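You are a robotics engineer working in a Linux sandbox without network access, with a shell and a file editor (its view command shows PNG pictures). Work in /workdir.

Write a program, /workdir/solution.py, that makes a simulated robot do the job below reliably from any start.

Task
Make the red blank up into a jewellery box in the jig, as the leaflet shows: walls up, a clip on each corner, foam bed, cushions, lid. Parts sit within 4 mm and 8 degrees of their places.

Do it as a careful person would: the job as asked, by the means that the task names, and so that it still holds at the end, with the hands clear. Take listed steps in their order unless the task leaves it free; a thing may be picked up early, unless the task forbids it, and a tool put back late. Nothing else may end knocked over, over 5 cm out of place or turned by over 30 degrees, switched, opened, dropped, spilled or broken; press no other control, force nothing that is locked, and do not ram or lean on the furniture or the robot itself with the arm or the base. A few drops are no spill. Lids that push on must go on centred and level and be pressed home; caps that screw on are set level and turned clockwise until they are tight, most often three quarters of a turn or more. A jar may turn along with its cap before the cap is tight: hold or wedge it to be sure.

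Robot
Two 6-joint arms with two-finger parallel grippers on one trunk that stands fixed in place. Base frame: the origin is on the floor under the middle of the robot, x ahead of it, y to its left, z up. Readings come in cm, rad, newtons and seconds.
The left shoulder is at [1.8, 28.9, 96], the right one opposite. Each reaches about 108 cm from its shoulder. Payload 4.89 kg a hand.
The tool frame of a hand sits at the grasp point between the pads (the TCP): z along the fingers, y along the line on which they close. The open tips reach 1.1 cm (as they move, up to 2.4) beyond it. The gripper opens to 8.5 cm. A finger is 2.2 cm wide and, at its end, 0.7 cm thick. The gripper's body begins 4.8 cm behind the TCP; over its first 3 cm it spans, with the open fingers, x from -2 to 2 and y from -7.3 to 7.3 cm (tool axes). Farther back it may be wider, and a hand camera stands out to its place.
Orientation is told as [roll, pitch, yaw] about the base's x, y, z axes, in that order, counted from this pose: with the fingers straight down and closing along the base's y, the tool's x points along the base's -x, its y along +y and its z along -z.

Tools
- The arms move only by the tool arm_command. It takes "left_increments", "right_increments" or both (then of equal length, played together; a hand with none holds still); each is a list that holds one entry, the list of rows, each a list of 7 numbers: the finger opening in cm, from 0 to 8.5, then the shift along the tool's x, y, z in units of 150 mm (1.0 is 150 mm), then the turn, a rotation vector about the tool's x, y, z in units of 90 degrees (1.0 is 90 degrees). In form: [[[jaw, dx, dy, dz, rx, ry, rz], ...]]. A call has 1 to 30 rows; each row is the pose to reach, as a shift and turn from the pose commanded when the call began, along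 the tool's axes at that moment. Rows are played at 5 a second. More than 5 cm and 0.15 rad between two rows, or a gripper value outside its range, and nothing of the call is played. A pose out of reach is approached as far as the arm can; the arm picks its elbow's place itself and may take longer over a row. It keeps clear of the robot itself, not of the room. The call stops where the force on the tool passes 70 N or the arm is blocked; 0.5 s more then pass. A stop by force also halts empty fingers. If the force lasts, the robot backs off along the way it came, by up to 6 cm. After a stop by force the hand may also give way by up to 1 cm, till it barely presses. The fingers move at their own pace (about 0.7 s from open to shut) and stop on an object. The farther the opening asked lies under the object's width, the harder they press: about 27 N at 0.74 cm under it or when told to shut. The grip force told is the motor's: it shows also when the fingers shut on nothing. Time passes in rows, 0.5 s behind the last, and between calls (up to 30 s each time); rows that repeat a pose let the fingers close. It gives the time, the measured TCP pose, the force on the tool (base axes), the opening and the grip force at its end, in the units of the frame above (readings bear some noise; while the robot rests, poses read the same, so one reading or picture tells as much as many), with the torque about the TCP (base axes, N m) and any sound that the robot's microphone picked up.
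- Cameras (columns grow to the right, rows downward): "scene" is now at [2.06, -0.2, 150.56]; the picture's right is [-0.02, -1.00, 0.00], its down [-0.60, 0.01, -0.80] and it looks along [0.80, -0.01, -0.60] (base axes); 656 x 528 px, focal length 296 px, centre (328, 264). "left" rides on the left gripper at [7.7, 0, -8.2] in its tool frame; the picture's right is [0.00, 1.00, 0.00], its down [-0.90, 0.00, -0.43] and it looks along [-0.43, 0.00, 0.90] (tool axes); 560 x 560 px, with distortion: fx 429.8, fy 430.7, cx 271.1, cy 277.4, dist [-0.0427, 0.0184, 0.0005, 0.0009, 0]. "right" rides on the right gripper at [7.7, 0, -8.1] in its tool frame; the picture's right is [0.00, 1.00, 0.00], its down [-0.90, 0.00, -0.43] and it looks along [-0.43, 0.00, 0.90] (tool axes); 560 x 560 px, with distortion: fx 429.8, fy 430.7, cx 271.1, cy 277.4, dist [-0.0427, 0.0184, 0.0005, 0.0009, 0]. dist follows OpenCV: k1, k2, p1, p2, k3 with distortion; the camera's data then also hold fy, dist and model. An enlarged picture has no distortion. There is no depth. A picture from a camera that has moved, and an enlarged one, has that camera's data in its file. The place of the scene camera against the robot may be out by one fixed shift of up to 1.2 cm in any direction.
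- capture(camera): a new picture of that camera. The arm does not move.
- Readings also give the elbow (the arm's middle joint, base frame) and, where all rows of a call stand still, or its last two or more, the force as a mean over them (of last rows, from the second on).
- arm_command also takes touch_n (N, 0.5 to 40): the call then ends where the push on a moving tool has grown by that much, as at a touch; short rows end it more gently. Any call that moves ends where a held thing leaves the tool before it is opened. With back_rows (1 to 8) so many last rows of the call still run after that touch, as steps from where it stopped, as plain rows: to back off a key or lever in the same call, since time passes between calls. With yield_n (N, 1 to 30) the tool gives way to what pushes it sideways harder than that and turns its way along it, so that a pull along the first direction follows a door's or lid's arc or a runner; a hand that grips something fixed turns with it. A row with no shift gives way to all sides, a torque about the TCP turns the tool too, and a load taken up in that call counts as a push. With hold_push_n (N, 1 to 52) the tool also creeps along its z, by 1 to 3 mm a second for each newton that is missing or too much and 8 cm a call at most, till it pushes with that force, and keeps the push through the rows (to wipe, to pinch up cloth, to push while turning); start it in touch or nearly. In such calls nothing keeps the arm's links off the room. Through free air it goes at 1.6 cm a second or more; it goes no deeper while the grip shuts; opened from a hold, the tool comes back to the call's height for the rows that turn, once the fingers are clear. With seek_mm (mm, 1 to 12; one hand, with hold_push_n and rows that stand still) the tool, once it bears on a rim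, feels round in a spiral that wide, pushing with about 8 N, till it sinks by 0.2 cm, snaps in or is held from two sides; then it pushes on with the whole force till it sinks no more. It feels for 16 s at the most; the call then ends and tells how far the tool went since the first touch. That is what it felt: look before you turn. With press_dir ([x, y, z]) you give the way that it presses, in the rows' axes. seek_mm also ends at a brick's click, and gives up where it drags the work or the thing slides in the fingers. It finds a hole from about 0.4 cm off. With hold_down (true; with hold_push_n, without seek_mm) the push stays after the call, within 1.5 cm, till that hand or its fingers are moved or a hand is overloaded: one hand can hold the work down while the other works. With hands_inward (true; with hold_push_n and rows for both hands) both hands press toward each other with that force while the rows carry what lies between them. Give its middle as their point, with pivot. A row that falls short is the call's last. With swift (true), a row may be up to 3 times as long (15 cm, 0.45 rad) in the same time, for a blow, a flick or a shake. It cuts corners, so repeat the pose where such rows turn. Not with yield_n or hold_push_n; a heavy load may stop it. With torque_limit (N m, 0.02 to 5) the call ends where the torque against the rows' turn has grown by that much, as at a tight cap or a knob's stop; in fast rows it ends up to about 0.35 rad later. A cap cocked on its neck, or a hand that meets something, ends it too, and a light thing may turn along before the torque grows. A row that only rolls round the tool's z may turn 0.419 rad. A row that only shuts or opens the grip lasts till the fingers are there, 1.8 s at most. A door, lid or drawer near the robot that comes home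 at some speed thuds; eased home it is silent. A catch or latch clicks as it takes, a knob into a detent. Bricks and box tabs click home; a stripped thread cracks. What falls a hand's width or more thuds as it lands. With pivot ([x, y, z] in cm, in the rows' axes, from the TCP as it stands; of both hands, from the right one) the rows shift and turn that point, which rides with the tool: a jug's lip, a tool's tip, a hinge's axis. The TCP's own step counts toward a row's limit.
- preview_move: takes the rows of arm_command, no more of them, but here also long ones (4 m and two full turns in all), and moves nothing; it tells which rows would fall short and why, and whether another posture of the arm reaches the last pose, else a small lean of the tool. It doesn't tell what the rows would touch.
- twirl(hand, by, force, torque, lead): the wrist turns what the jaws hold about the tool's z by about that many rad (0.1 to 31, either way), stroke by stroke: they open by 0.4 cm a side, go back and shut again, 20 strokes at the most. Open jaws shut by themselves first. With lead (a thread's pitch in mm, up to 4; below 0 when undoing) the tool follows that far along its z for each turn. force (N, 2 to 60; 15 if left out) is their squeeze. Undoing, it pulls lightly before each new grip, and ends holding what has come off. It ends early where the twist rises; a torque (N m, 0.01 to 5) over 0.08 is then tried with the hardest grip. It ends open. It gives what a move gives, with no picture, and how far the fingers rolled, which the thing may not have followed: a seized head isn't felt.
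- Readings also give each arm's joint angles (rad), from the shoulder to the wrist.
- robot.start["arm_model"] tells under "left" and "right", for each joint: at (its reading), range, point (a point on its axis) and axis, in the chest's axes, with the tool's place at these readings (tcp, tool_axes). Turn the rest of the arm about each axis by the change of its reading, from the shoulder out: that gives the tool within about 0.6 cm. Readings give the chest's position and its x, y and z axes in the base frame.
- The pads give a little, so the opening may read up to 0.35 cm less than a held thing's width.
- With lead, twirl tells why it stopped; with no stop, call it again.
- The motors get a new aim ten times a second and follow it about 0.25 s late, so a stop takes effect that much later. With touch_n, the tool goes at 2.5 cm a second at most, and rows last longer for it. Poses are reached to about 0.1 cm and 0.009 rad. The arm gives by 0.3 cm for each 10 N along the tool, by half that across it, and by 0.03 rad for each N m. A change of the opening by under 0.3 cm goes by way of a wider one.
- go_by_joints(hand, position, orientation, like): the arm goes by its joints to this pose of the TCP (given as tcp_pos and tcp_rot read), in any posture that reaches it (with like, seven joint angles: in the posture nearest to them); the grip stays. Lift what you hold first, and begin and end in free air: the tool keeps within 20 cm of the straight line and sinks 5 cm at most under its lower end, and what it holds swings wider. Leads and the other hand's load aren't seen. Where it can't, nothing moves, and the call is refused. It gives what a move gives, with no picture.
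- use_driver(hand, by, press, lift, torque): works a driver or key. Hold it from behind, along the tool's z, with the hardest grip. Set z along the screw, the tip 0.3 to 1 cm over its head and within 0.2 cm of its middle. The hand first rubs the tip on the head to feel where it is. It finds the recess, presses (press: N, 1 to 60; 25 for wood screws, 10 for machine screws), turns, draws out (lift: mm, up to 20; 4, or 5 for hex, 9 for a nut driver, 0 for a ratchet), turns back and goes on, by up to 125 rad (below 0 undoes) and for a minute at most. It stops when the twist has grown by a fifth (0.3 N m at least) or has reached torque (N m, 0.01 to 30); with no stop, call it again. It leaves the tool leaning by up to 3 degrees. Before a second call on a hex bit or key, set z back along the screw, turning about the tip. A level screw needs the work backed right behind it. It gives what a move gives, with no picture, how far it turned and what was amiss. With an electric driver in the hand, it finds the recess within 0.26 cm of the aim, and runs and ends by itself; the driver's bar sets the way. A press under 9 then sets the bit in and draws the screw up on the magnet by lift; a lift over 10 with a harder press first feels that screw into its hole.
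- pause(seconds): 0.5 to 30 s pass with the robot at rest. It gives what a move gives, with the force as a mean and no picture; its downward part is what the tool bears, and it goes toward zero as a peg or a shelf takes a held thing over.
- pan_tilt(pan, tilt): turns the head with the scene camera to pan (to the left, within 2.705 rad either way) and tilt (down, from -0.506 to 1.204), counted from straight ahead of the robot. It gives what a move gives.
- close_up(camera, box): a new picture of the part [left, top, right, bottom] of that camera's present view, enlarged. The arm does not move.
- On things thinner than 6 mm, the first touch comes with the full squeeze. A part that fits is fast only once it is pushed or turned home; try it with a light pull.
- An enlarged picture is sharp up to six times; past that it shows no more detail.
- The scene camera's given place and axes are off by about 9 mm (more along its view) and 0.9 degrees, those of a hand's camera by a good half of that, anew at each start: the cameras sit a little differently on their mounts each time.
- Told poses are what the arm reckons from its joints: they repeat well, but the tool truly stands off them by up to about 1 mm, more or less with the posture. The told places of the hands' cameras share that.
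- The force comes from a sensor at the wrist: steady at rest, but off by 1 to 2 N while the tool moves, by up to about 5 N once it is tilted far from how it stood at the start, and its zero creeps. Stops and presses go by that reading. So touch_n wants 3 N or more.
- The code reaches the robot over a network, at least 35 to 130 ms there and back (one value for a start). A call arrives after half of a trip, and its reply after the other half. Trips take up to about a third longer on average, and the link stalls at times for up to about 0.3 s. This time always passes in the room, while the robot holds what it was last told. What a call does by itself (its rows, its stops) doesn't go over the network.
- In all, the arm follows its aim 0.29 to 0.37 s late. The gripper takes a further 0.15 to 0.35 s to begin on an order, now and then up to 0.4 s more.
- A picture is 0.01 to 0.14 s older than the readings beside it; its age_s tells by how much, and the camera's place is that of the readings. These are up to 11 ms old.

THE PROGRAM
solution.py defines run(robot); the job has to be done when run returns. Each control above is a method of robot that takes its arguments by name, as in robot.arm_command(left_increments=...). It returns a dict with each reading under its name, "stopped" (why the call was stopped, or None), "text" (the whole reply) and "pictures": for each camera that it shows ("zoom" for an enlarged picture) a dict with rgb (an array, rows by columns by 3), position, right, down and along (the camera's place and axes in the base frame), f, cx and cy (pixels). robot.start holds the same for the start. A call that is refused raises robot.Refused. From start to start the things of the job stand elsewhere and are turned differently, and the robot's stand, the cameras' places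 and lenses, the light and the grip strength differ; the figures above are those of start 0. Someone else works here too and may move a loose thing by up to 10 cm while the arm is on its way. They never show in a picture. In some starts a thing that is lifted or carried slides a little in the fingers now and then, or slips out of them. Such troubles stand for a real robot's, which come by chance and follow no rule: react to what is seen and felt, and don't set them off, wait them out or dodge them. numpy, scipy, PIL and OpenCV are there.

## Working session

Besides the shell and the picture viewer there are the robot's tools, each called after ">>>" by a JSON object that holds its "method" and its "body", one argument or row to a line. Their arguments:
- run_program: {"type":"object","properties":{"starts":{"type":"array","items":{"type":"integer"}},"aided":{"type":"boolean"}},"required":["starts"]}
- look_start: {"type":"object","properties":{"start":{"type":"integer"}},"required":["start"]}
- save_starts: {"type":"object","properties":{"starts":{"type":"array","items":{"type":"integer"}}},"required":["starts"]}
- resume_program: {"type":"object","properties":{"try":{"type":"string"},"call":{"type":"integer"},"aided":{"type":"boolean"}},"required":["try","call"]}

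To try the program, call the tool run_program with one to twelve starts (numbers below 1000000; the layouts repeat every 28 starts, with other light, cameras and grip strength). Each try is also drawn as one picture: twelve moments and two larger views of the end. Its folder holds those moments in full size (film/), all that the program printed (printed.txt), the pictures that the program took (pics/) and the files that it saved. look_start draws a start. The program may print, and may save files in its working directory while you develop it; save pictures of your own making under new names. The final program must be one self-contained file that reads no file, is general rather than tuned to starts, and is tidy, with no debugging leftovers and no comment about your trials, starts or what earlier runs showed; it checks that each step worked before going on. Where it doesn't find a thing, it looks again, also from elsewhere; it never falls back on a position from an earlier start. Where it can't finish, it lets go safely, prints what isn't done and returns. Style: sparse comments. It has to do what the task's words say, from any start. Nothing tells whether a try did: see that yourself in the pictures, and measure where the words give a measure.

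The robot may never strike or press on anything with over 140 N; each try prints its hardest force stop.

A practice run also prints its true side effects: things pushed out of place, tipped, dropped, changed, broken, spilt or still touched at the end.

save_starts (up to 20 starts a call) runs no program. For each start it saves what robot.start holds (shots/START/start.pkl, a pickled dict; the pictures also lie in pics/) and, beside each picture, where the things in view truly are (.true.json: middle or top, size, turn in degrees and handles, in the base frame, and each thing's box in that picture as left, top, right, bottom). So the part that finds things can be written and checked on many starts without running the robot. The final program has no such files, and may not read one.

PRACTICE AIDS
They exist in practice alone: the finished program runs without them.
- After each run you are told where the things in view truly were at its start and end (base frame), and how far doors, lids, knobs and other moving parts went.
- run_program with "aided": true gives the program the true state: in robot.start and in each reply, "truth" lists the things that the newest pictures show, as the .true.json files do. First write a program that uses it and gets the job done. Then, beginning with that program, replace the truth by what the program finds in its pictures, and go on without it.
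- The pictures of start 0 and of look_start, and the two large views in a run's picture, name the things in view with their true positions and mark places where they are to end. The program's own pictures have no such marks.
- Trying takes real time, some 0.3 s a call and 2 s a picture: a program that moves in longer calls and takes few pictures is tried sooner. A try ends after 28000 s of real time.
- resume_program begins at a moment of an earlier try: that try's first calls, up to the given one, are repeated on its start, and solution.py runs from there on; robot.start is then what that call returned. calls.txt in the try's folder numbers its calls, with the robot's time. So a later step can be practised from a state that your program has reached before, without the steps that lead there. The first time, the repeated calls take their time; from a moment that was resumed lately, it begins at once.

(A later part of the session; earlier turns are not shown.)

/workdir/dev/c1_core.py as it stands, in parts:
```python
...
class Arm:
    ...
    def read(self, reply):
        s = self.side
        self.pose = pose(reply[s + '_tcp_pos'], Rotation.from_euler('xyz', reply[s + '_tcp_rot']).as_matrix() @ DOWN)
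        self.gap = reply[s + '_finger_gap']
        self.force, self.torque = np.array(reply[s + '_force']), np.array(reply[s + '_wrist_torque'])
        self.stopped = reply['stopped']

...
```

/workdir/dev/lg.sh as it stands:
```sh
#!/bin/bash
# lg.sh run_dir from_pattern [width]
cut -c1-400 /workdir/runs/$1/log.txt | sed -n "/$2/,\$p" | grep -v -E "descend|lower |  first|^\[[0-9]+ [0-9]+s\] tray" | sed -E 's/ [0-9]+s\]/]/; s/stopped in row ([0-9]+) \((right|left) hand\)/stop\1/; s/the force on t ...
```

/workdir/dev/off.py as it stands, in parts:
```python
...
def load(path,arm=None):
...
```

```bash
cd /workdir/dev; cat c8_job.py
```

```text
# ---------------------------------------------------------------- the job

FLOOR = 0.32
BOX = blank_shape((pi / 2,) * 4)
PINCH = Grasp(np.eye(3), EZ, 0.2, 0, 1.1)


def pinch(hinge, along, side, pitch):
    """Tool pose that holds a wall near its crease, bent up by the pitch."""
    z, y = np.array([0, -cos(pitch), -sin(pitch)]), side * np.array([0, -sin(pitch), cos(pitch)])
    return hinge @ pose(EX * along - z * (0.6 + tip_reach(0.2)), np.column_stack([np.cross(y, z), y, z]))


def nearest_half_turn(T, yaw):
    return T @ level((0, 0, 0), pi * round(wrap(yaw - yaw_of(T)) / pi))


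class Job(Bench):
    def loose(self, kind):
        known = [p for p in self.parts if p.kind is kind and not p.fitted]
        return known or [self.search(self.left if kind is LID else self.right, kind)]

    def carry_blank(self, blank, folds):
        """Pinches a wall beside the rails and lays the blank on them."""
        arm, ground, options = self.right, self.ground(blank), []
        for k, end, side, half in itertools.product(range(4), (1, -1), (1, -1), (0, pi)):
            along, target = end * (HALF[1 - k % 2] - 1.45), self.J @ level((0, 0, RAILS + 0.1), half)
            best = [min((strain(arm, pinch(T @ HINGES[k], along, side, t), PINCH, ground) + t, t) for t in (0.44, 0.56, 0.7, 0.84))
                    for T in (blank.pose, target)]
            options.append((best[0][0] + best[1][0] + apart(blank.pose, target)[1], k, along, side, best[0][1], best[1][1], target))
        cost, k, along, side, first, last, target = min(options, key=lambda option: option[0])
        log('pinch', cost, k, along, side, first, last)
        if cost == np.inf:
            raise Trouble('the blank is out of reach')
        hinge, most = blank.pose @ HINGES[k], min((last + 0.09) / 0.57, 1.05)
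        tool = pinch(hinge, along, side, first)
        back = shifted(tool, hinge[:3, :3] @ turn(EX * folds[k]) @ EY * 3.5)
        self.travel(arm, back, self.ground(), jaw=PINCH.opening)
        if arm.move(tool, step=0.8, hold=2, touch_n=8):
            arm.grip(0)
        if not arm.holds(PINCH.width):
            arm.move(back, step=1.5, jaw=PINCH.opening)
            return
        # The wall springs back: bent this far, it carries the base about level.
        folds[k] = max(folds[k], 0.57 * most - 0.09)
        arm.move(pinch(hinge, along, side, most), swing=0.1, hold=1)
        arm.move(raised(pinch(hinge, along, side, last), 0.8), step=1, swing=0.1)
        load = apply(inv(pinch(pose(), along, side, last)) @ pose(R=turn(EX * (last - folds[k]))) @ inv(HINGES[k]), BLANK.skin[::7])
        tool = pinch(target @ HINGES[k] @ pose(EY * 0.3), along, side, last)
        if self.travel(arm, raised(tool, 1.5), ground, load):
            arm.move(raised(tool, 0.05), step=0.5, hold=2, touch_n=6)
        blank.pose = level((*(arm.pose @ inv(tool) @ target)[:2, 3], target[2, 3]), yaw_of(target))
        blank.shape = blank_shape(folds, unseen=np.flatnonzero(folds))
        arm.grip(1.6)
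        arm.move(shifted(arm.aim, -3 * arm.aim[:3, 2]), step=1)

    def slide_blank(self, blank, target):
        """Slides the blank along the rails under the tips of the open fingers."""
        arm, top = self.right, raised(blank.pose, 0.1)
        for lean, half in itertools.product(np.arange(0, 0.6, 0.08), (0, pi)):
            R = target[:3, :3].T @ self.J[:3, :3] @ turn(-EY * lean) @ DOWN @ turn(EZ * half)
            tool = pose(EZ * 1.1 * sin(lean) - R[:, 2] * tip_reach(8.5), R)
            if all(arm.posture(raised(T @ tool, 3)) for T in (top, target)):
                break
        self.travel(arm, raised(top @ tool, 1.2), self.ground(), jaw=8.5)
        arm.move(raised(top @ tool, -0.4), step=0.5, hold=2)
        pressed = arm.pose
        arm.move(target @ inv(blank.pose) @ arm.aim, step=0.2, swing=0.04, hold=3)
        log('slid', arm.force, (inv(target @ inv(blank.pose) @ pressed) @ arm.pose)[:3, 3])
        arm.move(raised(arm.aim, 2), step=0.7)
        blank.pose = target

    def lay_blank(self, blank):
        arm, folds = self.right, np.zeros(4)
        for _ in range(9):
            yaw = yaw_of(blank.pose)
            self.renew(arm, blank)
            blank.pose = nearest_half_turn(blank.pose, yaw)
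            if tilt_of(blank.pose) < 0.1:
                blank.pose = level(blank.pose[:3, 3], yaw_of(blank.pose))
                blank.pose = fit(self.views, blank.shape, blank.pose, [0.5, 0.3, 0.2, 0.1], (1, 1, 0.3, 0.005, 0.005, 0.1))[0]
            target = nearest_half_turn(self.J @ level((0, 0, RAILS + 0.1)), yaw_of(blank.pose))
            off, angle = apart(blank.pose, target)
            log('blank', (inv(self.J) @ blank.pose)[:3, 3], off, angle, walls())
            if off < 0.3 and angle < 0.035:
                return
            if off < 2.5 and angle < 0.45:
                self.slide_blank(blank, level((*target[:2, 3], blank.pose[2, 3]), yaw_of(target)))
            else:
                self.carry_blank(blank, folds)
        raise Trouble('the blank does not lie square on the jig')

    def raise_walls(self):
        """Presses the blank home, corner by corner: all four walls at once would jam on the rails."""
        arm = self.right
        blank = self.loose(BLANK)[0]
        self.lay_blank(blank)
        blank.shape, blank.pose = BOX, self.J @ level((0, 0, FLOOR - 0.1))
        self.press(arm, self.at(0, 0, RAILS + 0.2), 30, 0.8)
        for x, y in [(2.6, -3.9), (2.6, 3.9), (-2.6, 3.9), (-2.6, -3.9)]:
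            for s in (1, -1):
                self.press(arm, self.at(s * x, s * y, RAILS), 45, RAILS - 0.5, -0.2 * s * unit((x, y)))
            if self.press(arm, self.at(0, 0, RAILS), 52, RAILS - FLOOR - 0.1) < RAILS - FLOOR - 0.15:
                continue
            self.press(arm, self.at(0, 0, FLOOR + 0.2), 20, 1)
            views = self.views_of(arm, BLANK, self.at(0, 0, 2), blank)
            T, agree = fit(views, blank_shape((1.52,) * 4), blank.pose, [0.4, 0.3, 0.2], screens=[(FIXTURE, self.J, -0.05)])
            log('box', agree, (inv(self.J) @ T)[:3, 3], turn_of(T), walls())
            save('box', views, J=self.J, balance=arm.balance)
            if agree > 0.4 and apart(T, blank.pose)[0] < 0.35:
                blank.fitted = True
                return
        raise Trouble('the walls did not go up')

    def beyond(self, part):
        return apply(inv(self.J), part.pose[:3, 3])[1] > 23

    def stand(self, part):
        """Targets for laying a part on the blank's stand, which both hands reach."""
        spot = self.at(-2, 20, RAILS + (0.2 if part.kind is LID else -part.shape.corners[:, 2].min()))
        x, y, _ = spot - self.right.base
        return [(0, level(spot, atan2(y, x) + yaw), False) for yaw in (0, pi)]

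    def bring(self, part, grasps, seats, rests):
        """Grips a part so that it can go to one of its seats; where it lies badly or far, lays it down anew first."""
        tried, before = [], None
        for attempt in range(14):
            self.renew(self.left if self.beyond(part) else self.right, part)
            arm = self.left if self.beyond(part) else self.right
            if arm is not self.working:
                continue
            targets = [(-attempt, seat, True) for seat in seats] + self.stages(part, rests)
            cost, grasp, target = plan(arm, part.pose, grasps, self.stand(part) if arm is self.left else targets, self.ground(part), tried)
            if grasp is None:
                break
            tool = part.pose @ grasp.tool
            log('plan', cost, target[0], (inv(self.J) @ target[1])[:3, 3], 'width', grasp.width, 'leans', pi - tilt_of(tool), pi - tilt_of(target[1] @ grasp.tool), 'strains', strain(arm, tool, grasp, self.ground(part)), strain(arm, target[1] @ grasp.tool, grasp, self.ground(part)))
            sure, before = before is not None and apart(before, part.pose)[0] < 0.2, part.pose
            if not self.take(arm, part, grasp, sure):
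                tried += [tool] * sure
            elif target[2]:
                return grasp, target[1]
            else:
                self.set_down(arm, part, grasp, target[1])
        raise Trouble(f'a {part.kind.name} could not be picked up')

    def put_aside(self, part, grasp):
        """Lays a part back on the bench after it would not go in."""
        arm, ground = self.right, self.ground(part)
        targets = self.stand(part) if part.kind is LID else self.stages(part, [(0, np.eye(3))])
        self.set_down(arm, part, grasp, min(targets, key=lambda t: strain(arm, t[1] @ grasp.tool, grasp, ground))[1])

    def seated(self, part, seat):
        """Looks whether a part sits in its seat."""
        part.pose = seat
        views, screens = self.views_of(self.right, part.kind, seat[:3, 3], part), self.screens(seat[:3, 3], part)
        starts = [shifted(seat, step) for step in [(0, 0, 0), *block((-0.12, 0.12), (-0.12, 0.12), (0.05,))]]
        fits = [fit(views, part.shape, T, [0.25, 0.15, 0.1, 0.06], (0.3, 0.3, 0.3, 0.1, 0.1, 0.1), screens=screens)[0] for T in starts]
        support, T = max(((part.kind.support(views, T, screens), T) for T in fits), key=lambda f: f[0])
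        off, angle = apart(T, seat)
        log('seated', part.kind.name, support, (T - seat)[:3, 3], angle, err(part.kind, seat), walls())
        save('seated', views, kind=part.kind.name, seat=seat, J=self.J, balance=self.right.balance, screens=[(k.name, p.pose) for p in self.parts if p is not part for k in [p.kind]])
        part.fitted = part.kind.accepts(*support) and off < 0.32 and angle < 0.11
        if part.fitted:
            part.pose = T
        return part.fitted

    def assemble(self, kind, grasps, seats, rests, insert):
        """Fills all the seats with parts of a kind; seats in one place count as one."""
        arm = self.right
        for _ in range(len(seats) + 6):
            part = min(self.loose(kind), key=lambda p: tilt_of(p.pose))
            grasp, seat = self.bring(part, grasps, seats, rests)
            if insert(part, grasp, seat):
                self.release(arm, grasp)
                if self.seated(part, seat):
                    seats = [other for other in seats if apart(other, seat)[0] > 1]
            elif arm.holds(grasp.width):
                self.put_aside(part, grasp)
            if not seats:
                return
        raise Trouble(f'a {kind.name} does not sit in its place')

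    def push_clip(self, part, grasp, seat):
        """Catches both walls from outside, draws them upright and pushes the clip down over them."""
        arm, outward = self.right, seat[:3, :3] @ (-1, -1, 0)

        def at(out, up):
            return shifted(seat, out * outward + up * EZ)

        held = self.carry(arm, part, grasp, at(0.35, 2.6))
        if held is None:
            return False
        arm.descend(at(0.35, 1.9) @ inv(held), 0.7)
        caught = arm.move(at(0.35, 1.0) @ inv(held), step=0.25, hold=1, touch_n=4)
        if caught:
            arm.move(at(0, 1.0) @ inv(held), step=0.12, hold=1)
            arm.move(at(0, -0.15) @ inv(held), step=0.2, hold=2, touch_n=7)
        log('pushed', caught, apply(inv(seat), (arm.pose @ held)[:3, 3]), arm.force, walls(arm), err(CLIP, arm.pose @ held))
        return caught

    def lower(self, part, grasp, seat, rim, over=False):
        """Lowers a part into its seat, or over it; where it lands on the rim, shifts it off and tries again."""
        arm, shift = self.right, np.zeros(3)
        held = self.carry(arm, part, grasp, raised(seat, rim + 1.3))
        for attempt in range(8):
            if held is None:
                break
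            tool = shifted(seat, shift) @ inv(held)
            arm.descend(raised(tool, rim + 0.5), 0.8)
            force, torque = arm.force, arm.torque
            arm.move(raised(tool, rim + 0.3), hold=1)
            log('lower', shift, (arm.pose - tool)[:3, 3], err(part.kind, arm.pose @ held) if walls(arm) else '')
            arm.move(raised(tool, -0.15), step=0.25, hold=2, touch_n=4)
            log('   first', (arm.pose - tool)[:3, 3], arm.force - force, arm.torque - torque)
            arm.move(raised(arm.aim, -0.2), hold=3)
            short, push, twist = arm.pose[2, 3] - tool[2, 3], arm.force - force, arm.torque - torque
            log('   more', (arm.pose - tool)[:3, 3], push, twist, walls(arm), err(part.kind, arm.pose @ held))
            if short < 0.3:
                return True
            contact = np.cross(EZ, twist) * 100 / max(push[2], 2)
            shift = shift + np.clip(contact / 3, -1, 1) * (0.12 if over else -0.1)
            arm.move(raised(arm.aim, rim + 1.3 - short), step=0.6, hold=1)
            held = self.in_hand(arm, part.kind, held) if arm.holds(grasp.width) else None
        return False

    def middle(self, height, yaw):
        """A level pose midway between the clips."""
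        x, y, _ = np.mean([p.pose[:3, 3] for p in self.parts if p.kind is CLIP and p.fitted], axis=0)
        return level((x, y, self.J[2, 3] + height), yaw_of(self.J) + yaw)

    def fit_clips(self):
        seats = [self.J @ level((4.18 * x, 5.68 * y, FLOOR + 2.33), atan2(y, x) + 0.75 * pi) for x, y in [(1, 1), (1, -1), (-1, 1), (-1, -1)]]
        rests = [(7, np.eye(3)), (12, turn(EX * pi / 2)), (12, turn(-EY * pi / 2)), (17, turn(EX * pi))]
        self.assemble(CLIP, clip_grasps(), seats, rests, self.push_clip)
        self.press(self.right, self.at(0, 0, FLOOR + 0.6), 20, 1)
        log('pressed', walls(self.right), [(t['centre'], t['yaw'], t['tilt']) for t in truth('corner clip')])

    def fit_bed(self):
        seats = [self.middle(FLOOR + 0.8, s * pi / 2) for s in (1, -1)]
        self.assemble(BED, handle_grasps(EX, 0.8, 1.8, 1.2, 0.8), seats, [(7, np.eye(3))], lambda *a: self.lower(*a, 3.15))

    def fit_cushions(self):
        bed = next(p.pose for p in self.parts if p.kind is BED and p.fitted)
        bed = level((*bed[:2, 3], self.J[2, 3] + FLOOR), yaw_of(bed))
        seats = [bed @ level((2.75 * s, 0, 1.35), yaw) for s in (1, -1) for yaw in (0, pi)]
        rests = [(7, np.eye(3)), (12, turn(EY * pi / 2)), (12, turn(-EY * pi / 2))]
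        self.assemble(CUSHION, cushion_grasps(), seats, rests, lambda *a: self.lower(*a, 1.6))

    def close_box(self, part, grasp, seat):
        """Lowers the lid over the clips and presses it home."""
        if not self.lower(part, grasp, seat, 1.35, over=True):
            return False
        self.right.move(raised(self.right.aim, -0.8), step=0.15, hold=2, touch_n=8)
        log('home', self.right.force, (self.right.pose - seat @ grasp.tool)[:3, 3])
        return True

    def fit_lid(self):
        seats = [self.middle(FLOOR + 3.33, s * pi / 2) for s in (1, -1)]
        self.assemble(LID, handle_grasps(EY, 2.0, 2.2, 1.6, 0.8), seats, [], self.close_box)
        log('END', [(t['name'], t['centre'], t['yaw'], t['tilt']) for t in _LOG['truth'] or [] if t['name'] in NAMES.values()])


def run(robot):
    robot = Spy(robot)
    job = Job(robot)
    steps = [('walls', job.raise_walls), ('clips', job.fit_clips), ('foam bed', job.fit_bed),
             ('cushions', job.fit_cushions), ('lid', job.fit_lid)]
    try:
        job.find_jig()
        job.survey()
        while steps:
            steps[0][1]()
            log('DONE', steps[0][0], [(t['name'], t['centre'], t['yaw'], t['tilt']) for t in _LOG['truth'] or [] if t['name'] in NAMES.values()] if steps[0][0] == 'cushions' else '')
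            checkpoint(job, steps[0][0].replace(' ', ''))
            steps.pop(0)
        print('The box is made up.')
    except Exception as trouble:
        log('FAILED', __import__('traceback').format_exc())
        print(f'Stopped: {trouble}. Not done: {", ".join(name for name, _ in steps)}.')
    job.clear_hands()
```

```bash
cd /workdir; ls runs | tail -30; dev/lg.sh 020_start64 'DONE walls' 230 | head -90
```

```text
011_start1
011_start13
011_start8
012_start13
013_start13
014_start13
015_start13
016_start0
016_start1
016_start13
016_start4
016_start5
016_start8
017_start13
018_start13
019_start13
019_start23
019_start6
020_start56
020_start57
020_start60
020_start61
020_start64
020_start68
020_start72
020_start75
020_start77
020_start78
020_start80
020_start83
[177] DONE walls 
[183] inspect clip [-10.65 -2.21 0.14] [[5.12 0.92 1] [3.38 0.90 4]] [ERR [-0.04 -0.02 0.06] 0 25.0]
[183] plan 1.99 0 [-4.18 5.68 2.65] width 0.72 leans 0.01 0.0 strains 0.10 0.93
[185] take clip [6.19 0.94] [0.03 -0.02 0.00] [ERR [0.0 -0.05 0.06] 0 25.0]
[188] gripped 0.72 0.72 [0.7 -0.5 0.5]
[190] in hand clip [1.49 1.37 0.08 0.97 0.09 0.62] [0.00 0.0 0.01] [-0.0 0.00 0.0] [ERR [-0.01 0.14 -0.03] 1 90.0]
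[196] pushed True [-0.01 -0.05 -0.06] [0.0 -0.1 2.7] W 85.2 93.1 88.5 84.6 [[[86.2 -11.5 75.3] -90.0 0]]] [ERR [-0.02 0.07 -0.03] 1 91.0]
[204] seated clip [5.70 0.73] [-0.04 0.00 0.00] 0.01 [ERR [0.03 -0.04 0.03] 0 90.0] W 85.1 89.9 88.5 84.5 [[[86.2 -11.5 75.3] -90.0 0]]]
[210] inspect clip [8.80 -25.40 0.15] [[5.65 0.94 1] [2.67 0.92 7]] [ERR [0.03 -0.01 0.02] 0 66.0]
[210] plan 2.41 0 [4.18 -5.68 2.65] width 0.72 leans 0.00 0.0 strains 0.45 1.30
[213] take clip [6.10 0.96] [-0.04 -0.00 0.0] [ERR [-0.01 -0.01 0.02] 0 66.0]
[215]    right [94.05 -37.3 77.71] [0.0 0.00 -1.98] F [0.1 -0.3 -0.1] gap 1.56 0.1 stop7: touch
[223] inspect clip [8.79 -25.40 0.13] [[5.52 0.94 1] [0.99 0.90 176]] [ERR [0.03 -0.02 0.06] 0 66.0]
[223] plan 1.41 -1 [4.18 -5.68 2.65] width 0.72 leans 0.00 0.0 strains 0.45 1.30
[226] take clip [5.78 0.95] [-0.02 0.00 -0.0] [ERR [0.0 -0.01 0.06] 0 66.0]
[229] gripped 0.72 0.72 [0.1 -1.0 0.5]
[232] in hand clip [2.63 2.48 2.97 1.97 1.13 0.57] [0.18 -0.00 -0.22] [-0.0 -0.00 -0.0] [ERR [-0.03 -0.12 0.27] 0 -90.0]
[237]    right [91.29 -16.27 79.96] [0.0 0.0 1.57] F [1.4 -1.3 1.1] gap 0.68 32.0 stop8: touch
[238] pushed True [-0.08 -0.00 0.30] [1.4 -1.3 1.1] W 88.8 86.0 85.2 91.6 [[[86.3 -11.5 75.3] -90.0 0]]] [ERR [-0.04 -0.14 0.34] 0 -90.0]
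[246] seated clip [5.78 0.66] [0.00 -0.03 0.00] 0.00 [ERR [-0.05 0.04 0.03] 0 -90.0] W 88.5 85.5 85.2 89.2 [[[86.3 -11.5 75.3] -90.0 0]]]
[252] inspect clip [10.83 0.80 -0.46] [[6.23 0.87 55] [1.60 0.84 39]] [ERR [-0.04 0.02 -0.01] 53 102.0]
[252] plan 9.82 7 [2.0 -24.0 0.12] width 0.72 leans 0.44 0.52 strains 0.35 0.10
[254] take clip [4.54 0.84] [0.04 0.00 0.00] [ERR [0.0 0.03 -0.01] 53 102.0]
[257] gripped 0.72 0.72 [-0.7 -0.8 1.2]
[259] in hand clip [2.86 2.86 2.69 2.35 0.08 1.72] [-0.10 0.0 0.02] [0.0 0.04 -0.0] [ERR [-0.03 0.01 -0.16] 1 -150.0]
[269] inspect clip [2.12 -23.99 0.12] [[5.07 0.91 1] [1.72 0.89 16]] [ERR [0.04 0.0 0.05] 0 -150.0]
[269] plan 2.31 -1 [-4.18 -5.68 2.65] width 0.72 leans 0.02 0.0 strains 0.13 2.51
[271] take clip [5.51 0.94] [0.00 0.00 -0.00] [ERR [0.05 0.01 0.05] 0 -150.0]
[274] gripped 0.72 0.72 [0.5 -0.7 0.7]
[276] in hand clip [2.51 2.37 3.29 2.00 0.89 0.68] [0.26 -0.00 -0.28] [-0.0 0.03 -0.0] [ERR [-0.13 -0.02 0.27] 1 -180.0]
[281]    right [82.82 -17.98 80.7] [0.00 -0.02 0.00] F [-6.3 -1.3 3.2] gap 0.72 31.8 stop4: touch
[282] pushed True [-0.28 0.06 1.08] [-6.3 -1.3 3.2] W 89.6 84.4 85.5 97.1 [[[86.3 -11.5 75.3] -90.0 1]]] [ERR [-0.2 0.06 0.22] 1 -180.0]
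[290] seated clip [5.95 0.79] [-0.19 -0.03 0.00] 0.01 [ERR [0.19 0.1 0.03] 0 179.0] W 88.4 83.9 85.2 90.4 [[[86.3 -11.5 75.4] -90.0 1]]]
[296] inspect clip [-13.30 -10.59 -1.06] [[2.81 0.96 90] [1.76 0.91 90]] [ERR [0.05 0.03 -0.06] 90 -26.0]
[296] plan 31.2 7 [2.0 -24.0 0.12] width 2.4 leans 1.05 0.52 strains 17.64 0.30
[298] take clip [3.61 0.96] [-0.03 0.02 0.00] [ERR [0.02 0.05 -0.06] 90 -26.0]
[300]    right [72.39 -24.71 76.76] [-0.23 1.04 -2.22] F [-1.6 -0.7 0.6] gap 3.24 0.0 stop7: touch
[308] inspect clip [-13.29 -10.57 -1.04] [[2.94 0.96 90] [1.46 0.92 89]] [ERR [0.04 0.02 -0.03] 90 -26.0]
[308] plan 25.27 12 [2.0 -24.0 0.52] width 1.6 leans 0.61 1.04 strains 6.36 0.10
[310] take clip [1.32 0.87] [0.00 0.01 0.0] [ERR [0.05 0.04 -0.03] 90 -26.0]
[313] gripped 1.6 1.64 [0.4 -0.3 1.3]
[316] in hand clip [0.11 -0.02 -1.57 -0.62 -0.97 -0.06] [-0.13 -0.00 -0.05] [-0.0 -0.03 -0.0] [ERR [0.05 -0.06 -0.01] 89 -117.0]
[317]    right [86.81 -38.23 77.16] [0.0 1.05 -2.09] F [-1.9 -0.6 1.1] gap 1.64 24.8 stop6: touch
[325] inspect clip [2.12 -23.99 0.52] [[5.03 0.93 90] [0.35 0.89 92]] [ERR [-0.01 -0.04 -0.02] 90 -116.0]
[325] plan 12.73 12 [2.0 -24.0 0.52] width 0.72 leans 0.01 0.0 strains 0.02 0.02
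[327] take clip [8.41 0.82] [0.01 -0.02 0.00] [ERR [-0.0 -0.07 -0.02] 90 -116.0]
[330] gripped 0.72 0.72 [-0.2 -0.4 1.5]
[332] in hand clip [2.95 2.81 2.43 0.72 0.16 1.73] [0.05 -0.00 -0.10] [-0.0 0.01 0.0] [ERR [-0.05 -0.01 0.02] 90 -121.0]
[334]    right [87.95 -36.22 77.81] [-0.00 -0.01 -0.52] F [0.1 -0.6 1.6] gap 0.72 32.0 stop5: touch
[342] inspect clip [2.12 -23.99 0.52] [[5.78 0.93 91] [0.62 0.89 91]] [ERR [-0.05 -0.01 -0.01] 90 -121.0]
[342] plan 12.73 12 [2.0 -24.0 0.52] width 0.72 leans 0.01 0.0 strains 0.02 0.02
[344] take clip [8.62 0.81] [0.01 -0.02 0.00] [ERR [-0.04 -0.04 -0.01] 90 -121.0]
[347] gripped 0.72 0.72 [-0.1 -0.2 1.0]
[349] in hand clip [2.08 1.96 1.60 1.64 -0.30 1.40] [0.02 -0.00 -0.07] [-0.0 -0.00 0.0] [ERR [-0.04 -0.03 0.07] 89 -121.0]
[351]    right [87.7 -36.11 77.84] [-0.00 0.0 -0.52] F [0.7 -0.4 1.1] gap 0.72 31.9 stop5: touch
[359] inspect clip [2.12 -23.99 0.52] [[5.48 0.93 91] [0.59 0.89 91]] [ERR [-0.04 -0.05 0.01] 90 -121.0]
[359] plan 12.73 12 [2.0 -24.0 0.52] width 0.72 leans 0.01 0.0 strains 0.02 0.02
[361] take clip [8.81 0.81] [-0.00 -0.01 -0.0] [ERR [-0.05 -0.06 0.01] 90 -121.0]
[364] gripped 0.72 0.72 [-0.1 -0.1 0.9]
[366] in hand clip [3.03 2.89 2.61 1.82 0.01 1.51] [0.06 -0.00 -0.07] [-0.0 -0.00 0.0] [ERR [-0.07 0.05 0.12] 90 -121.0]
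[368]    right [87.98 -36.24 77.85] [0.00 0.00 -0.52] F [-0.5 0.0 1.3] gap 0.72 32.1 stop5: touch
[376] inspect clip [2.12 -23.99 0.52] [[5.82 0.93 91] [0.40 0.89 92]] [ERR [-0.0 0.03 -0.04] 90 -121.0]
[376] plan 12.74 12 [2.0 -24.0 0.52] width 0.72 leans 0.02 0.0 strains 0.02 0.02
[378] take clip [8.34 0.82] [0.00 -0.04 0.00] [ERR [-0.0 -0.02 -0.04] 90 -121.0]
[381] gripped 0.72 0.72 [-0.1 0.0 1.5]
[383] in hand clip [2.94 2.80 2.49 1.75 0.19 1.76] [-0.00 -0.00 -0.11] [-0.0 -0.00 0.0] [ERR [0.02 0.03 0.12] 89 -120.0]
[393] inspect clip [2.12 -23.99 0.52] [[5.70 0.93 90] [0.46 0.88 91]] [ERR [-0.02 0.02 0.02] 90 -120.0]
[393] plan 12.74 12 [2.0 -24.0 0.52] width 0.72 leans 0.00 0.0 strains 0.02 0.02
[395] take clip [8.97 0.82] [-0.01 -0.01 -0.0] [ERR [-0.03 0.01 0.02] 90 -120.0]
[398] gripped 0.72 0.68 [-0.2 -0.7 1.5]
[400] in hand clip [3.09 2.94 2.69 3.12 0.59 1.45] [0.06 -0.00 -0.01] [-0.0 -0.17 -0.0] [ERR [-0.12 0.11 0.03] 90 -120.0]
[402]    right [88.81 -36.7 77.82] [0.0 0.17 -0.52] F [0.1 -0.4 0.6] gap 0.68 31.9 stop5: touch
[410] inspect clip [2.12 -23.99 0.52] [[5.72 0.93 90] [0.51 0.88 91]] [ERR [-0.04 -0.04 0.0] 90 -121.0]
[410] plan 12.73 12 [2.0 -24.0 0.52] width 0.72 leans 0.01 0.0 strains 0.02 0.02
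[412] take clip [8.65 0.82] [0.00 -0.00 0.0] [ERR [-0.03 -0.04 0.0] 90 -121.0]
[415] gripped 0.72 0.72 [-0.1 0.0 0.8]
[417] in hand clip [3.03 2.89 2.65 1.88 0.33 1.77] [0.03 -0.00 -0.05] [-0.0 0.00 0.0] [ERR [-0.03 0.03 0.07] 90 -120.0]
[419]    right [87.92 -36.21 77.89] [0.0 0.00 -0.52] F [-0.2 -0.1 1.0] gap 0.72 31.9 stop5: touch
[427] inspect clip [2.12 -23.99 0.52] [[5.84 0.93 91] [0.38 0.89 91]] [ERR [0.04 0.03 -0.04] 90 -120.0]
[427] plan 12.73 12 [2.0 -24.0 0.52] width 0.72 leans 0.01 0.0 strains 0.02 0.02
[429] take clip [8.66 0.82] [-0.0 -0.02 0.0] [ERR [0.04 0.01 -0.04] 90 -120.0]
[432] gripped 0.72 0.68 [0.1 -0.3 0.7]
[434] in hand clip [2.07 1.99 1.46 1.18 -0.31 1.32] [0.05 -0.00 -0.13] [-0.0 -0.00 -0.0] [ERR [0.02 0.04 0.05] 89 -120.0]
[444] inspect clip [2.12 -23.99 0.52] [[5.41 0.93 90] [0.21 0.88 92]] [ERR [-0.03 0.01 -0.02] 90 -120.0]
[444] plan 12.73 12 [2.0 -24.0 0.52] width 0.72 leans 0.00 0.0 strains 0.02 0.02
[446] take clip [8.42 0.82] [0.02 -0.00 0.00] [ERR [0.0 0.01 -0.02] 90 -120.0]
[449] gripped 0.72 0.72 [0.4 -0.3 1.2]
[451] in hand clip [3.07 2.94 2.54 1.88 0.08 1.48] [0.03 -0.00 -0.11] [-0.0 0.00 0.0] [ERR [0.04 0.04 0.1] 90 -121.0]
[453]    right [87.94 -36.17 77.81] [0.00 -0.00 -0.52] F [0.2 -0.6 0.9] gap 0.72 31.6 stop5: touch
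[461] inspect clip [2.12 -23.99 0.52] [[5.92 0.94 91] [0.68 0.89 92]] [ERR [-0.03 0.04 -0.02] 90 -121.0]
```

```bash
cd /workdir; dev/lg.sh 020_start64 'DONE walls' 230 | tail -22; ls runs/020_start64 runs/020_start64/film | head -120 | tr '\n' ' '; cat runs/020_start64/printed.txt
```

```text
[502] in hand clip [2.98 2.84 2.51 2.55 0.25 1.44] [0.04 -0.00 -0.10] [-0.0 0.01 0.0] [ERR [0.0 -0.04 0.13] 90 -121.0]
[504]    right [88.19 -36.38 77.8] [-0.00 -0.01 -0.52] F [-0.2 0.0 1.4] gap 0.72 31.9 stop5: touch
[512] inspect clip [2.12 -23.99 0.52] [[5.56 0.93 91] [0.47 0.88 92]] [ERR [-0.02 -0.06 -0.02] 90 -121.0]
[512] plan 12.73 12 [2.0 -24.0 0.52] width 0.72 leans 0.01 0.0 strains 0.02 0.02
[514] take clip [8.66 0.81] [0.01 0.00 0.0] [ERR [-0.0 -0.05 -0.02] 90 -121.0]
[517] gripped 0.72 0.68 [0.5 -1.0 1.3]
[519] in hand clip [1.86 1.72 1.31 1.45 -0.40 0.99] [0.04 -0.00 -0.09] [-0.0 -0.01 -0.0] [ERR [-0.02 0.09 0.13] 89 -120.0]
[521]    right [87.73 -36.11 77.86] [-0.00 0.01 -0.52] F [-0.3 -0.6 1.3] gap 0.68 31.5 stop5: touch
[523] FAILED Traceback (most recent call last):
  File "solution.py" line 1546 in run
    steps[0][1]()
    ~~~~~~~~~~~^^
  File "solution.py" line 1508 in fit_clips
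    self.assemble(CLIP clip_grasps() seats rests self.push_clip)
    ~~~~~~~~~~~~~^^^^^^^^^^^^^^^^^^^^^^^^^^^^^^^^^^^^^^^^^^^^^^^^^^^
  File "solution.py" line 1446 in assemble
    grasp seat = self.bring(part grasps seats rests)
                  ~~~~~~~~~~^^^^^^^^^^^^^^^^^^^^^^^^^^^^
  File "solution.py" line 1418 in bring
    raise Trouble(fa {part.kind.name} could not be picked up)
<run_path>.Trouble: a clip could not be picked up

runs/020_start64: 0031_survey.pkl 0037_inspect.pkl 0043_inspect.pkl 0049_inspect.pkl 0055_inspect.pkl 0061_inspect.pkl 0067_inspect.pkl 0073_inspect.pkl 0079_inspect.pkl 0098_inspect.pkl 0105_inspect.pkl 0121_inspect.pkl 0177_box.pkl 0177_walls.ckp 0183_inspect.pkl 0185_take.pkl 0190_hand.pkl 0204_seated.pkl 0210_inspect.pkl 0213_take.pkl 0223_inspect.pkl 0226_take.pkl 0232_hand.pkl 0246_seated.pkl 0252_inspect.pkl 0254_take.pkl 0259_hand.pkl 0269_inspect.pkl 0271_take.pkl 0276_hand.pkl 0290_seated.pkl 0296_inspect.pkl 0298_take.pkl 0308_inspect.pkl 0310_take.pkl 0316_hand.pkl 0325_inspect.pkl 0327_take.pkl 0332_hand.pkl 0342_inspect.pkl 0344_take.pkl 0349_hand.pkl 0359_inspect.pkl 0361_take.pkl 0366_hand.pkl 0376_inspect.pkl 0378_take.pkl 0383_hand.pkl 0393_inspect.pkl 0395_take.pkl 0400_hand.pkl 0410_inspect.pkl 0412_take.pkl 0417_hand.pkl 0427_inspect.pkl 0429_take.pkl 0434_hand.pkl 0444_inspect.pkl 0446_take.pkl 0451_hand.pkl 0461_inspect.pkl 0463_take.pkl 0468_hand.pkl 0478_inspect.pkl 0480_take.pkl 0485_hand.pkl 0495_inspect.pkl 0497_take.pkl 0502_hand.pkl 0512_inspect.pkl 0514_take.pkl 0519_hand.pkl calls.txt film film.png log.txt pics printed.txt solution.py  runs/020_start64/film: 00_0s.png 01_40s.png 02_74s.png 03_126s.png 04_182s.png 05_262s.png 06_328s.png 07_469s.png 08_643s.png 09_842s.png 10_935s.png 11_1084s.png Stopped: a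 clip could not be picked up. Not done: clips, foam bed, cushions, lid.
```

```bash
cd /workdir/dev; cat > t64.py <<'E'
exec(open('off.py').read())
for f in sorted(glob.glob('/workdir/runs/020_start64/*.pkl')):
    d=pickle.load(open(f,'rb')); t=d['truth'] or []
    if isinstance(t,dict): t=t['things']
    w=sorted((x['name'][15:-5], x['now']) for x in t if 'red tray blank ' in x['name'])
    b=[(x['centre'],x['yaw'],x['tilt']) for x in t if x['name']=='red tray blank']
    if w or b: print(f[-17:],w,b)
E
python t64.py
```

```text
4/0031_survey.pkl [('far', -0.0), ('near', -0.0), ('right', -0.0)] [([84.2, 9.0, 77.1], -90.0, 0)]
/0037_inspect.pkl [] [([84.2, 9.0, 77.1], -90.0, 0)]
/0043_inspect.pkl [] [([84.2, 9.0, 77.1], -90.0, 0)]
/0049_inspect.pkl [('near', -0.0), ('right', -0.0)] [([84.2, 9.0, 77.1], -90.0, 0)]
/0055_inspect.pkl [('far', -0.0), ('right', -0.0)] [([84.2, 9.0, 77.1], -90.0, 0)]
/0061_inspect.pkl [] [([84.2, 9.0, 77.1], -90.0, 0)]
/0067_inspect.pkl [('far', -0.0), ('left', -0.0), ('near', -0.0), ('right', -0.0)] [([84.2, 9.0, 77.1], -90.0, 0)]
/0073_inspect.pkl [('far', -0.0), ('near', -0.0), ('right', -0.0)] [([84.2, 9.0, 77.1], -90.0, 0)]
/0079_inspect.pkl [('far', -0.0), ('left', -0.0), ('near', -0.0), ('right', -0.0)] [([84.2, 9.0, 77.1], -90.0, 0)]
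/0098_inspect.pkl [('far', -0.0), ('left', -0.0), ('near', -0.0)] [([84.2, 9.0, 77.1], -90.0, 0)]
/0105_inspect.pkl [('far', -0.0), ('left', -0.0), ('near', -0.0), ('right', -0.0)] [([84.2, 9.0, 77.1], -90.0, 0)]
/0121_inspect.pkl [('far', -0.0), ('left', -0.0), ('near', 26.8), ('right', 0.9)] [([86.2, -11.4, 77.1], -89.0, 0)]
rt64/0177_box.pkl [('far', 85.7), ('left', 88.8), ('near', 88.1), ('right', 85.8)] [([86.2, -11.5, 75.3], -90.0, 0)]
/0183_inspect.pkl [('far', 85.7), ('left', 88.8), ('near', 88.1), ('right', 85.8)] [([86.2, -11.5, 75.3], -90.0, 0)]
t64/0185_take.pkl [('far', 85.7), ('left', 88.8), ('near', 88.1), ('right', 85.8)] [([86.2, -11.5, 75.3], -90.0, 0)]
t64/0190_hand.pkl [('far', 85.7), ('left', 88.8), ('near', 88.1), ('right', 85.8)] [([86.2, -11.5, 75.3], -90.0, 0)]
4/0204_seated.pkl [('far', 85.1), ('left', 89.9), ('near', 88.5), ('right', 84.5)] [([86.2, -11.5, 75.3], -90.0, 0)]
/0210_inspect.pkl [('far', 85.1), ('near', 88.5), ('right', 84.5)] [([86.2, -11.5, 75.3], -90.0, 0)]
t64/0213_take.pkl [('far', 85.1), ('near', 88.5), ('right', 84.5)] [([86.2, -11.5, 75.3], -90.0, 0)]
/0223_inspect.pkl [('far', 85.1), ('near', 88.5), ('right', 84.5)] [([86.2, -11.5, 75.3], -90.0, 0)]
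t64/0226_take.pkl [('far', 85.1), ('near', 88.5), ('right', 84.5)] [([86.2, -11.5, 75.3], -90.0, 0)]
t64/0232_hand.pkl [('far', 84.9), ('left', 89.7), ('near', 88.5), ('right', 84.6)] [([86.2, -11.5, 75.4], -90.0, 0)]
4/0246_seated.pkl [('far', 88.5), ('left', 85.5), ('near', 85.2), ('right', 89.2)] [([86.3, -11.5, 75.3], -90.0, 0)]
/0252_inspect.pkl [('far', 88.5), ('left', 85.5), ('near', 85.2), ('right', 89.2)] [([86.3, -11.5, 75.3], -90.0, 0)]
t64/0254_take.pkl [('far', 88.5), ('left', 85.5), ('near', 85.2), ('right', 89.2)] [([86.3, -11.5, 75.3], -90.0, 0)]
t64/0259_hand.pkl [('far', 88.4), ('near', 85.2), ('right', 89.1)] [([86.3, -11.5, 75.3], -90.0, 0)]
/0269_inspect.pkl [('far', 88.4), ('near', 85.2), ('right', 89.1)] [([86.3, -11.5, 75.3], -90.0, 0)]
t64/0271_take.pkl [('far', 88.4), ('near', 85.2), ('right', 89.1)] [([86.3, -11.5, 75.3], -90.0, 0)]
t64/0276_hand.pkl [('far', 88.3), ('left', 85.5), ('near', 85.2), ('right', 89.1)] [([86.3, -11.5, 75.4], -90.0, 0)]
4/0290_seated.pkl [('far', 88.4), ('left', 83.9), ('near', 85.2), ('right', 90.4)] [([86.3, -11.5, 75.4], -90.0, 1)]
/0296_inspect.pkl [('far', 88.4), ('left', 83.9), ('near', 85.2), ('right', 90.4)] [([86.3, -11.5, 75.4], -90.0, 1)]
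t64/0298_take.pkl [('far', 88.4), ('left', 83.9), ('near', 85.2), ('right', 90.4)] [([86.3, -11.5, 75.4], -90.0, 1)]
/0308_inspect.pkl [('far', 88.2), ('left', 84.0), ('near', 85.2), ('right', 90.1)] [([86.3, -11.5, 75.4], -90.0, 1)]
t64/0310_take.pkl [('far', 88.2), ('left', 84.0), ('near', 85.2), ('right', 90.1)] [([86.3, -11.5, 75.4], -90.0, 1)]
t64/0316_hand.pkl [('far', 88.2), ('near', 85.2), ('right', 90.1)] [([86.3, -11.5, 75.4], -90.0, 1)]
/0325_inspect.pkl [('far', 88.1), ('near', 85.2), ('right', 90.0)] [([86.3, -11.5, 75.4], -90.0, 1)]
t64/0327_take.pkl [('far', 88.1), ('near', 85.2), ('right', 90.0)] [([86.3, -11.5, 75.4], -90.0, 1)]
t64/0332_hand.pkl [('far', 88.0), ('near', 85.2), ('right', 90.0)] [([86.3, -11.5, 75.4], -90.0, 1)]
/0342_inspect.pkl [('far', 87.9), ('near', 85.2), ('right', 90.0)] [([86.3, -11.5, 75.4], -90.0, 1)]
t64/0344_take.pkl [('far', 87.9), ('near', 85.2), ('right', 90.0)] [([86.3, -11.5, 75.4], -90.0, 1)]
t64/0349_hand.pkl [('far', 87.8), ('near', 85.2), ('right', 90.0)] [([86.3, -11.5, 75.4], -90.0, 1)]
/0359_inspect.pkl [('far', 87.7), ('near', 85.2), ('right', 90.0)] [([86.3, -11.5, 75.5], -90.0, 1)]
t64/0361_take.pkl [('far', 87.7), ('near', 85.2), ('right', 90.0)] [([86.3, -11.5, 75.5], -90.0, 1)]
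t64/0366_hand.pkl [('far', 87.6), ('near', 85.2), ('right', 90.0)] [([86.3, -11.5, 75.5], -90.0, 1)]
/0376_inspect.pkl [('far', 87.6), ('near', 85.1), ('right', 90.0)] [([86.3, -11.5, 75.5], -90.0, 1)]
t64/0378_take.pkl [('far', 87.6), ('near', 85.1), ('right', 90.0)] [([86.3, -11.5, 75.5], -90.0, 1)]
t64/0383_hand.pkl [('far', 87.5), ('near', 85.0), ('right', 90.0)] [([86.3, -11.5, 75.5], -90.0, 1)]
/0393_inspect.pkl [('far', 87.5), ('near', 84.9), ('right', 90.0)] [([86.3, -11.5, 75.5], -90.0, 1)]
t64/0395_take.pkl [('far', 87.5), ('near', 84.9), ('right', 90.0)] [([86.3, -11.5, 75.5], -90.0, 1)]
t64/0400_hand.pkl [('far', 87.5), ('near', 84.7), ('right', 90.0)] [([86.3, -11.5, 75.5], -90.0, 2)]
/0410_inspect.pkl [('far', 87.5), ('near', 84.5), ('right', 90.0)] [([86.3, -11.5, 75.6], -90.0, 2)]
t64/0412_take.pkl [('far', 87.5), ('near', 84.5), ('right', 90.0)] [([86.3, -11.5, 75.6], -90.0, 2)]
t64/0417_hand.pkl [('far', 87.4), ('near', 84.3), ('right', 90.0)] [([86.3, -11.5, 75.6], -90.0, 2)]
/0427_inspect.pkl [('far', 87.4), ('near', 84.1), ('right', 90.0)] [([86.3, -11.5, 75.6], -90.0, 2)]
t64/0429_take.pkl [('far', 87.4), ('near', 84.1), ('right', 90.0)] [([86.3, -11.5, 75.6], -90.0, 2)]
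t64/0434_hand.pkl [('far', 87.4), ('near', 83.8), ('right', 90.0)] [([86.3, -11.5, 75.6], -90.0, 2)]
/0444_inspect.pkl [('far', 87.4), ('near', 83.6), ('right', 90.0)] [([86.3, -11.5, 75.6], -90.0, 2)]
t64/0446_take.pkl [('far', 87.4), ('near', 83.6), ('right', 90.0)] [([86.3, -11.5, 75.6], -90.0, 2)]
t64/0451_hand.pkl [('far', 87.4), ('near', 83.2), ('right', 90.1)] [([86.3, -11.5, 75.7], -90.0, 2)]
/0461_inspect.pkl [('far', 87.3), ('near', 82.9), ('right', 90.2)] [([86.3, -11.5, 75.7], -90.0, 2)]
t64/0463_take.pkl [('far', 87.3), ('near', 82.9), ('right', 90.2)] [([86.3, -11.5, 75.7], -90.0, 2)]
t64/0468_hand.pkl [('far', 86.7), ('near', 82.5), ('right', 90.5)] [([86.3, -11.5, 75.8], -90.0, 3)]
/0478_inspect.pkl [('far', 52.7), ('near', 51.0), ('right', 59.2)] [([86.4, -11.4, 76.4], -89.0, 2)]
t64/0480_take.pkl [('far', 52.7), ('near', 51.0), ('right', 59.2)] [([86.4, -11.4, 76.4], -89.0, 2)]
t64/0485_hand.pkl [('far', 52.1), ('near', 49.4), ('right', 57.9)] [([86.4, -11.4, 76.4], -89.0, 2)]
/0495_inspect.pkl [('far', 51.8), ('near', 49.3), ('right', 57.2)] [([86.4, -11.4, 76.4], -89.0, 2)]
t64/0497_take.pkl [('far', 51.8), ('near', 49.3), ('right', 57.2)] [([86.4, -11.4, 76.4], -89.0, 2)]
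t64/0502_hand.pkl [('far', 51.5), ('near', 49.1), ('right', 56.4)] [([86.4, -11.4, 76.4], -89.0, 2)]
/0512_inspect.pkl [('far', 51.4), ('near', 49.0), ('right', 56.0)] [([86.4, -11.4, 76.4], -89.0, 2)]
t64/0514_take.pkl [('far', 51.4), ('near', 49.0), ('right', 56.0)] [([86.4, -11.4, 76.4], -89.0, 2)]
t64/0519_hand.pkl [('far', 51.3), ('near', 48.9), ('right', 55.4)] [([86.4, -11.4, 76.4], -89.0, 2)]
```

View /workdir/runs/020_start64/film.png

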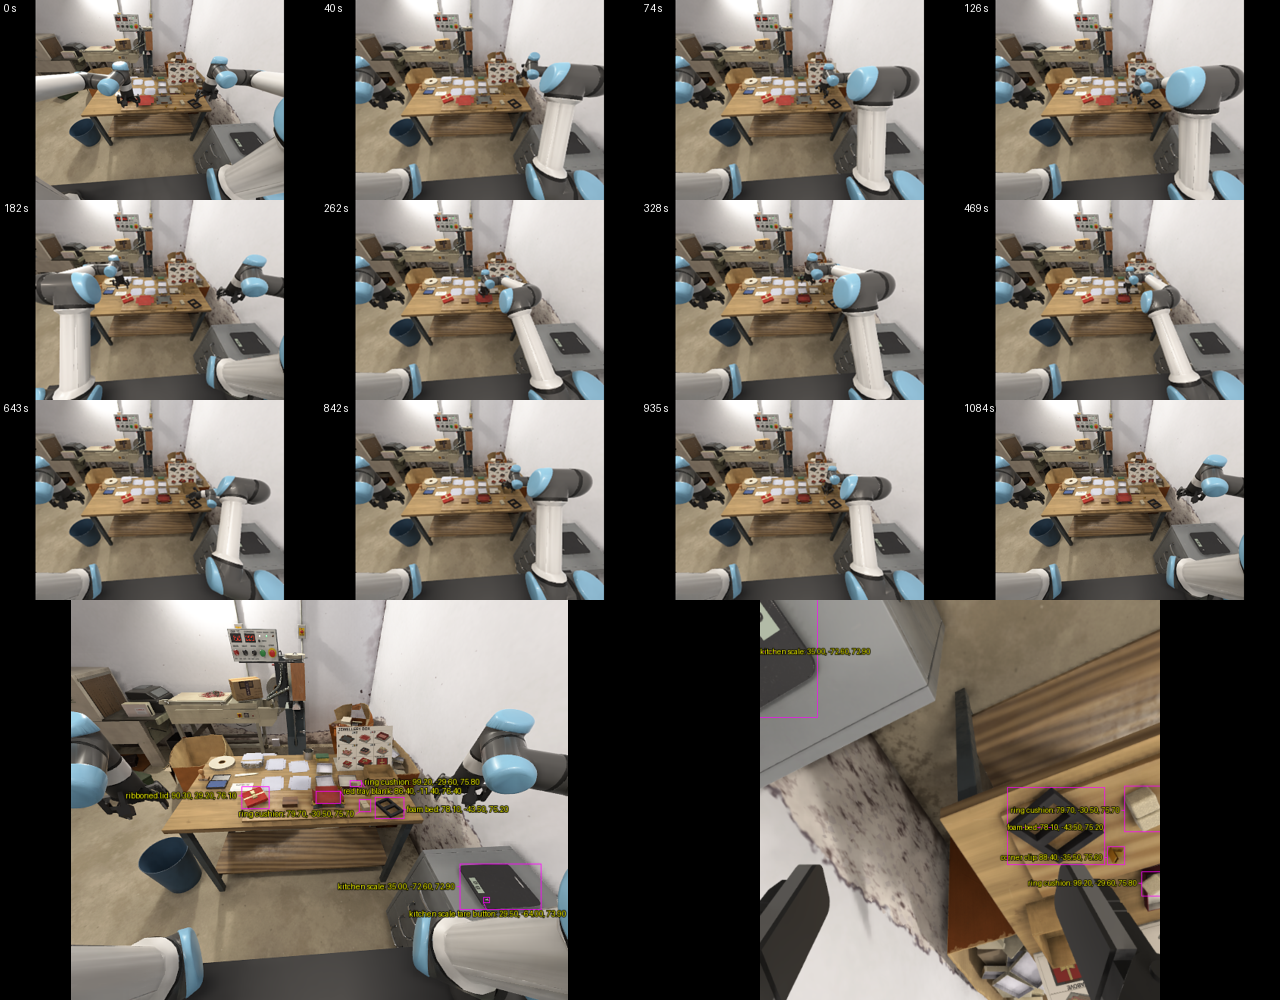

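```bash
cd /workdir; for d in runs/*; do n=$(ls $d | grep -c inspect); s=$(ls $d | grep -c survey); c=$(ls $d | grep -c ckp); echo -n "$(basename $d):$n/$s/$c  "; done; echo; ls dev; df -h /workdir | tail -1
```

```text
003_start1:0/0/0  004_start0:0/0/0  005_start0:0/0/0  006_start1:0/0/0  006_start29:0/0/0  007_start1:0/0/0  007_start23:0/0/0  008_start1:0/1/0  009_start1:0/0/0  010_start0:0/1/0  010_start1:0/1/0  010_start12:0/1/0  010_start16:0/1/0  010_start19:0/1/0  010_start21:0/1/0  010_start27:0/1/0  010_start4:0/1/0  010_start5:0/1/0  010_start8:0/1/0  011_start1:8/1/0  011_start13:8/1/0  011_start8:8/1/0  012_start13:0/0/0  013_start13:0/0/0  014_start13:0/0/0  015_start13:0/0/0  016_start0:10/2/3  016_start1:10/2/3  016_start13:10/2/3  016_start4:9/2/3  016_start5:9/2/3  016_start8:10/2/3  017_start13:7/0/4  018_start13:4/0/0  019_start13:29/2/8  019_start23:23/2/8  019_start6:21/2/8  020_start56:22/1/3  020_start57:25/1/5  020_start60:20/1/1  020_start61:24/1/5  020_start64:30/1/1  020_start68:26/1/3  020_start72:17/1/1  020_start75:17/1/1  020_start77:18/1/1  020_start78:23/1/5  020_start80:20/1/3  020_start83:16/1/1  
bedT.pkl
build.sh
c1_core.py
c2_shapes.py
c3_fit.py
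c4_find.py
c5_site.py
c6_grasp.py
c7_bench.py
c8_job.py
clipT.pkl
cushionT.pkl
dbg.py
e_0.py
e_1.py
e_2.py
e_3.py
e_4.py
e_5.py
e_6.py
e_blank.py
e_survey.py
explib.py
lcalT.pkl
lg.sh
lidT.pkl
mont.py
off.py
t1.py
t10.py
t11.py
t12.py
t13.py
t14.py
t15.py
t16.py
t17.py
t18.py
t19.py
t2.py
t20.py
t21.py
t3.py
t4.py
t5.py
t6.py
t64.py
t7.py
t8.py
t9.py
/dev/vda        252G  4.2G   78G   6% /
```

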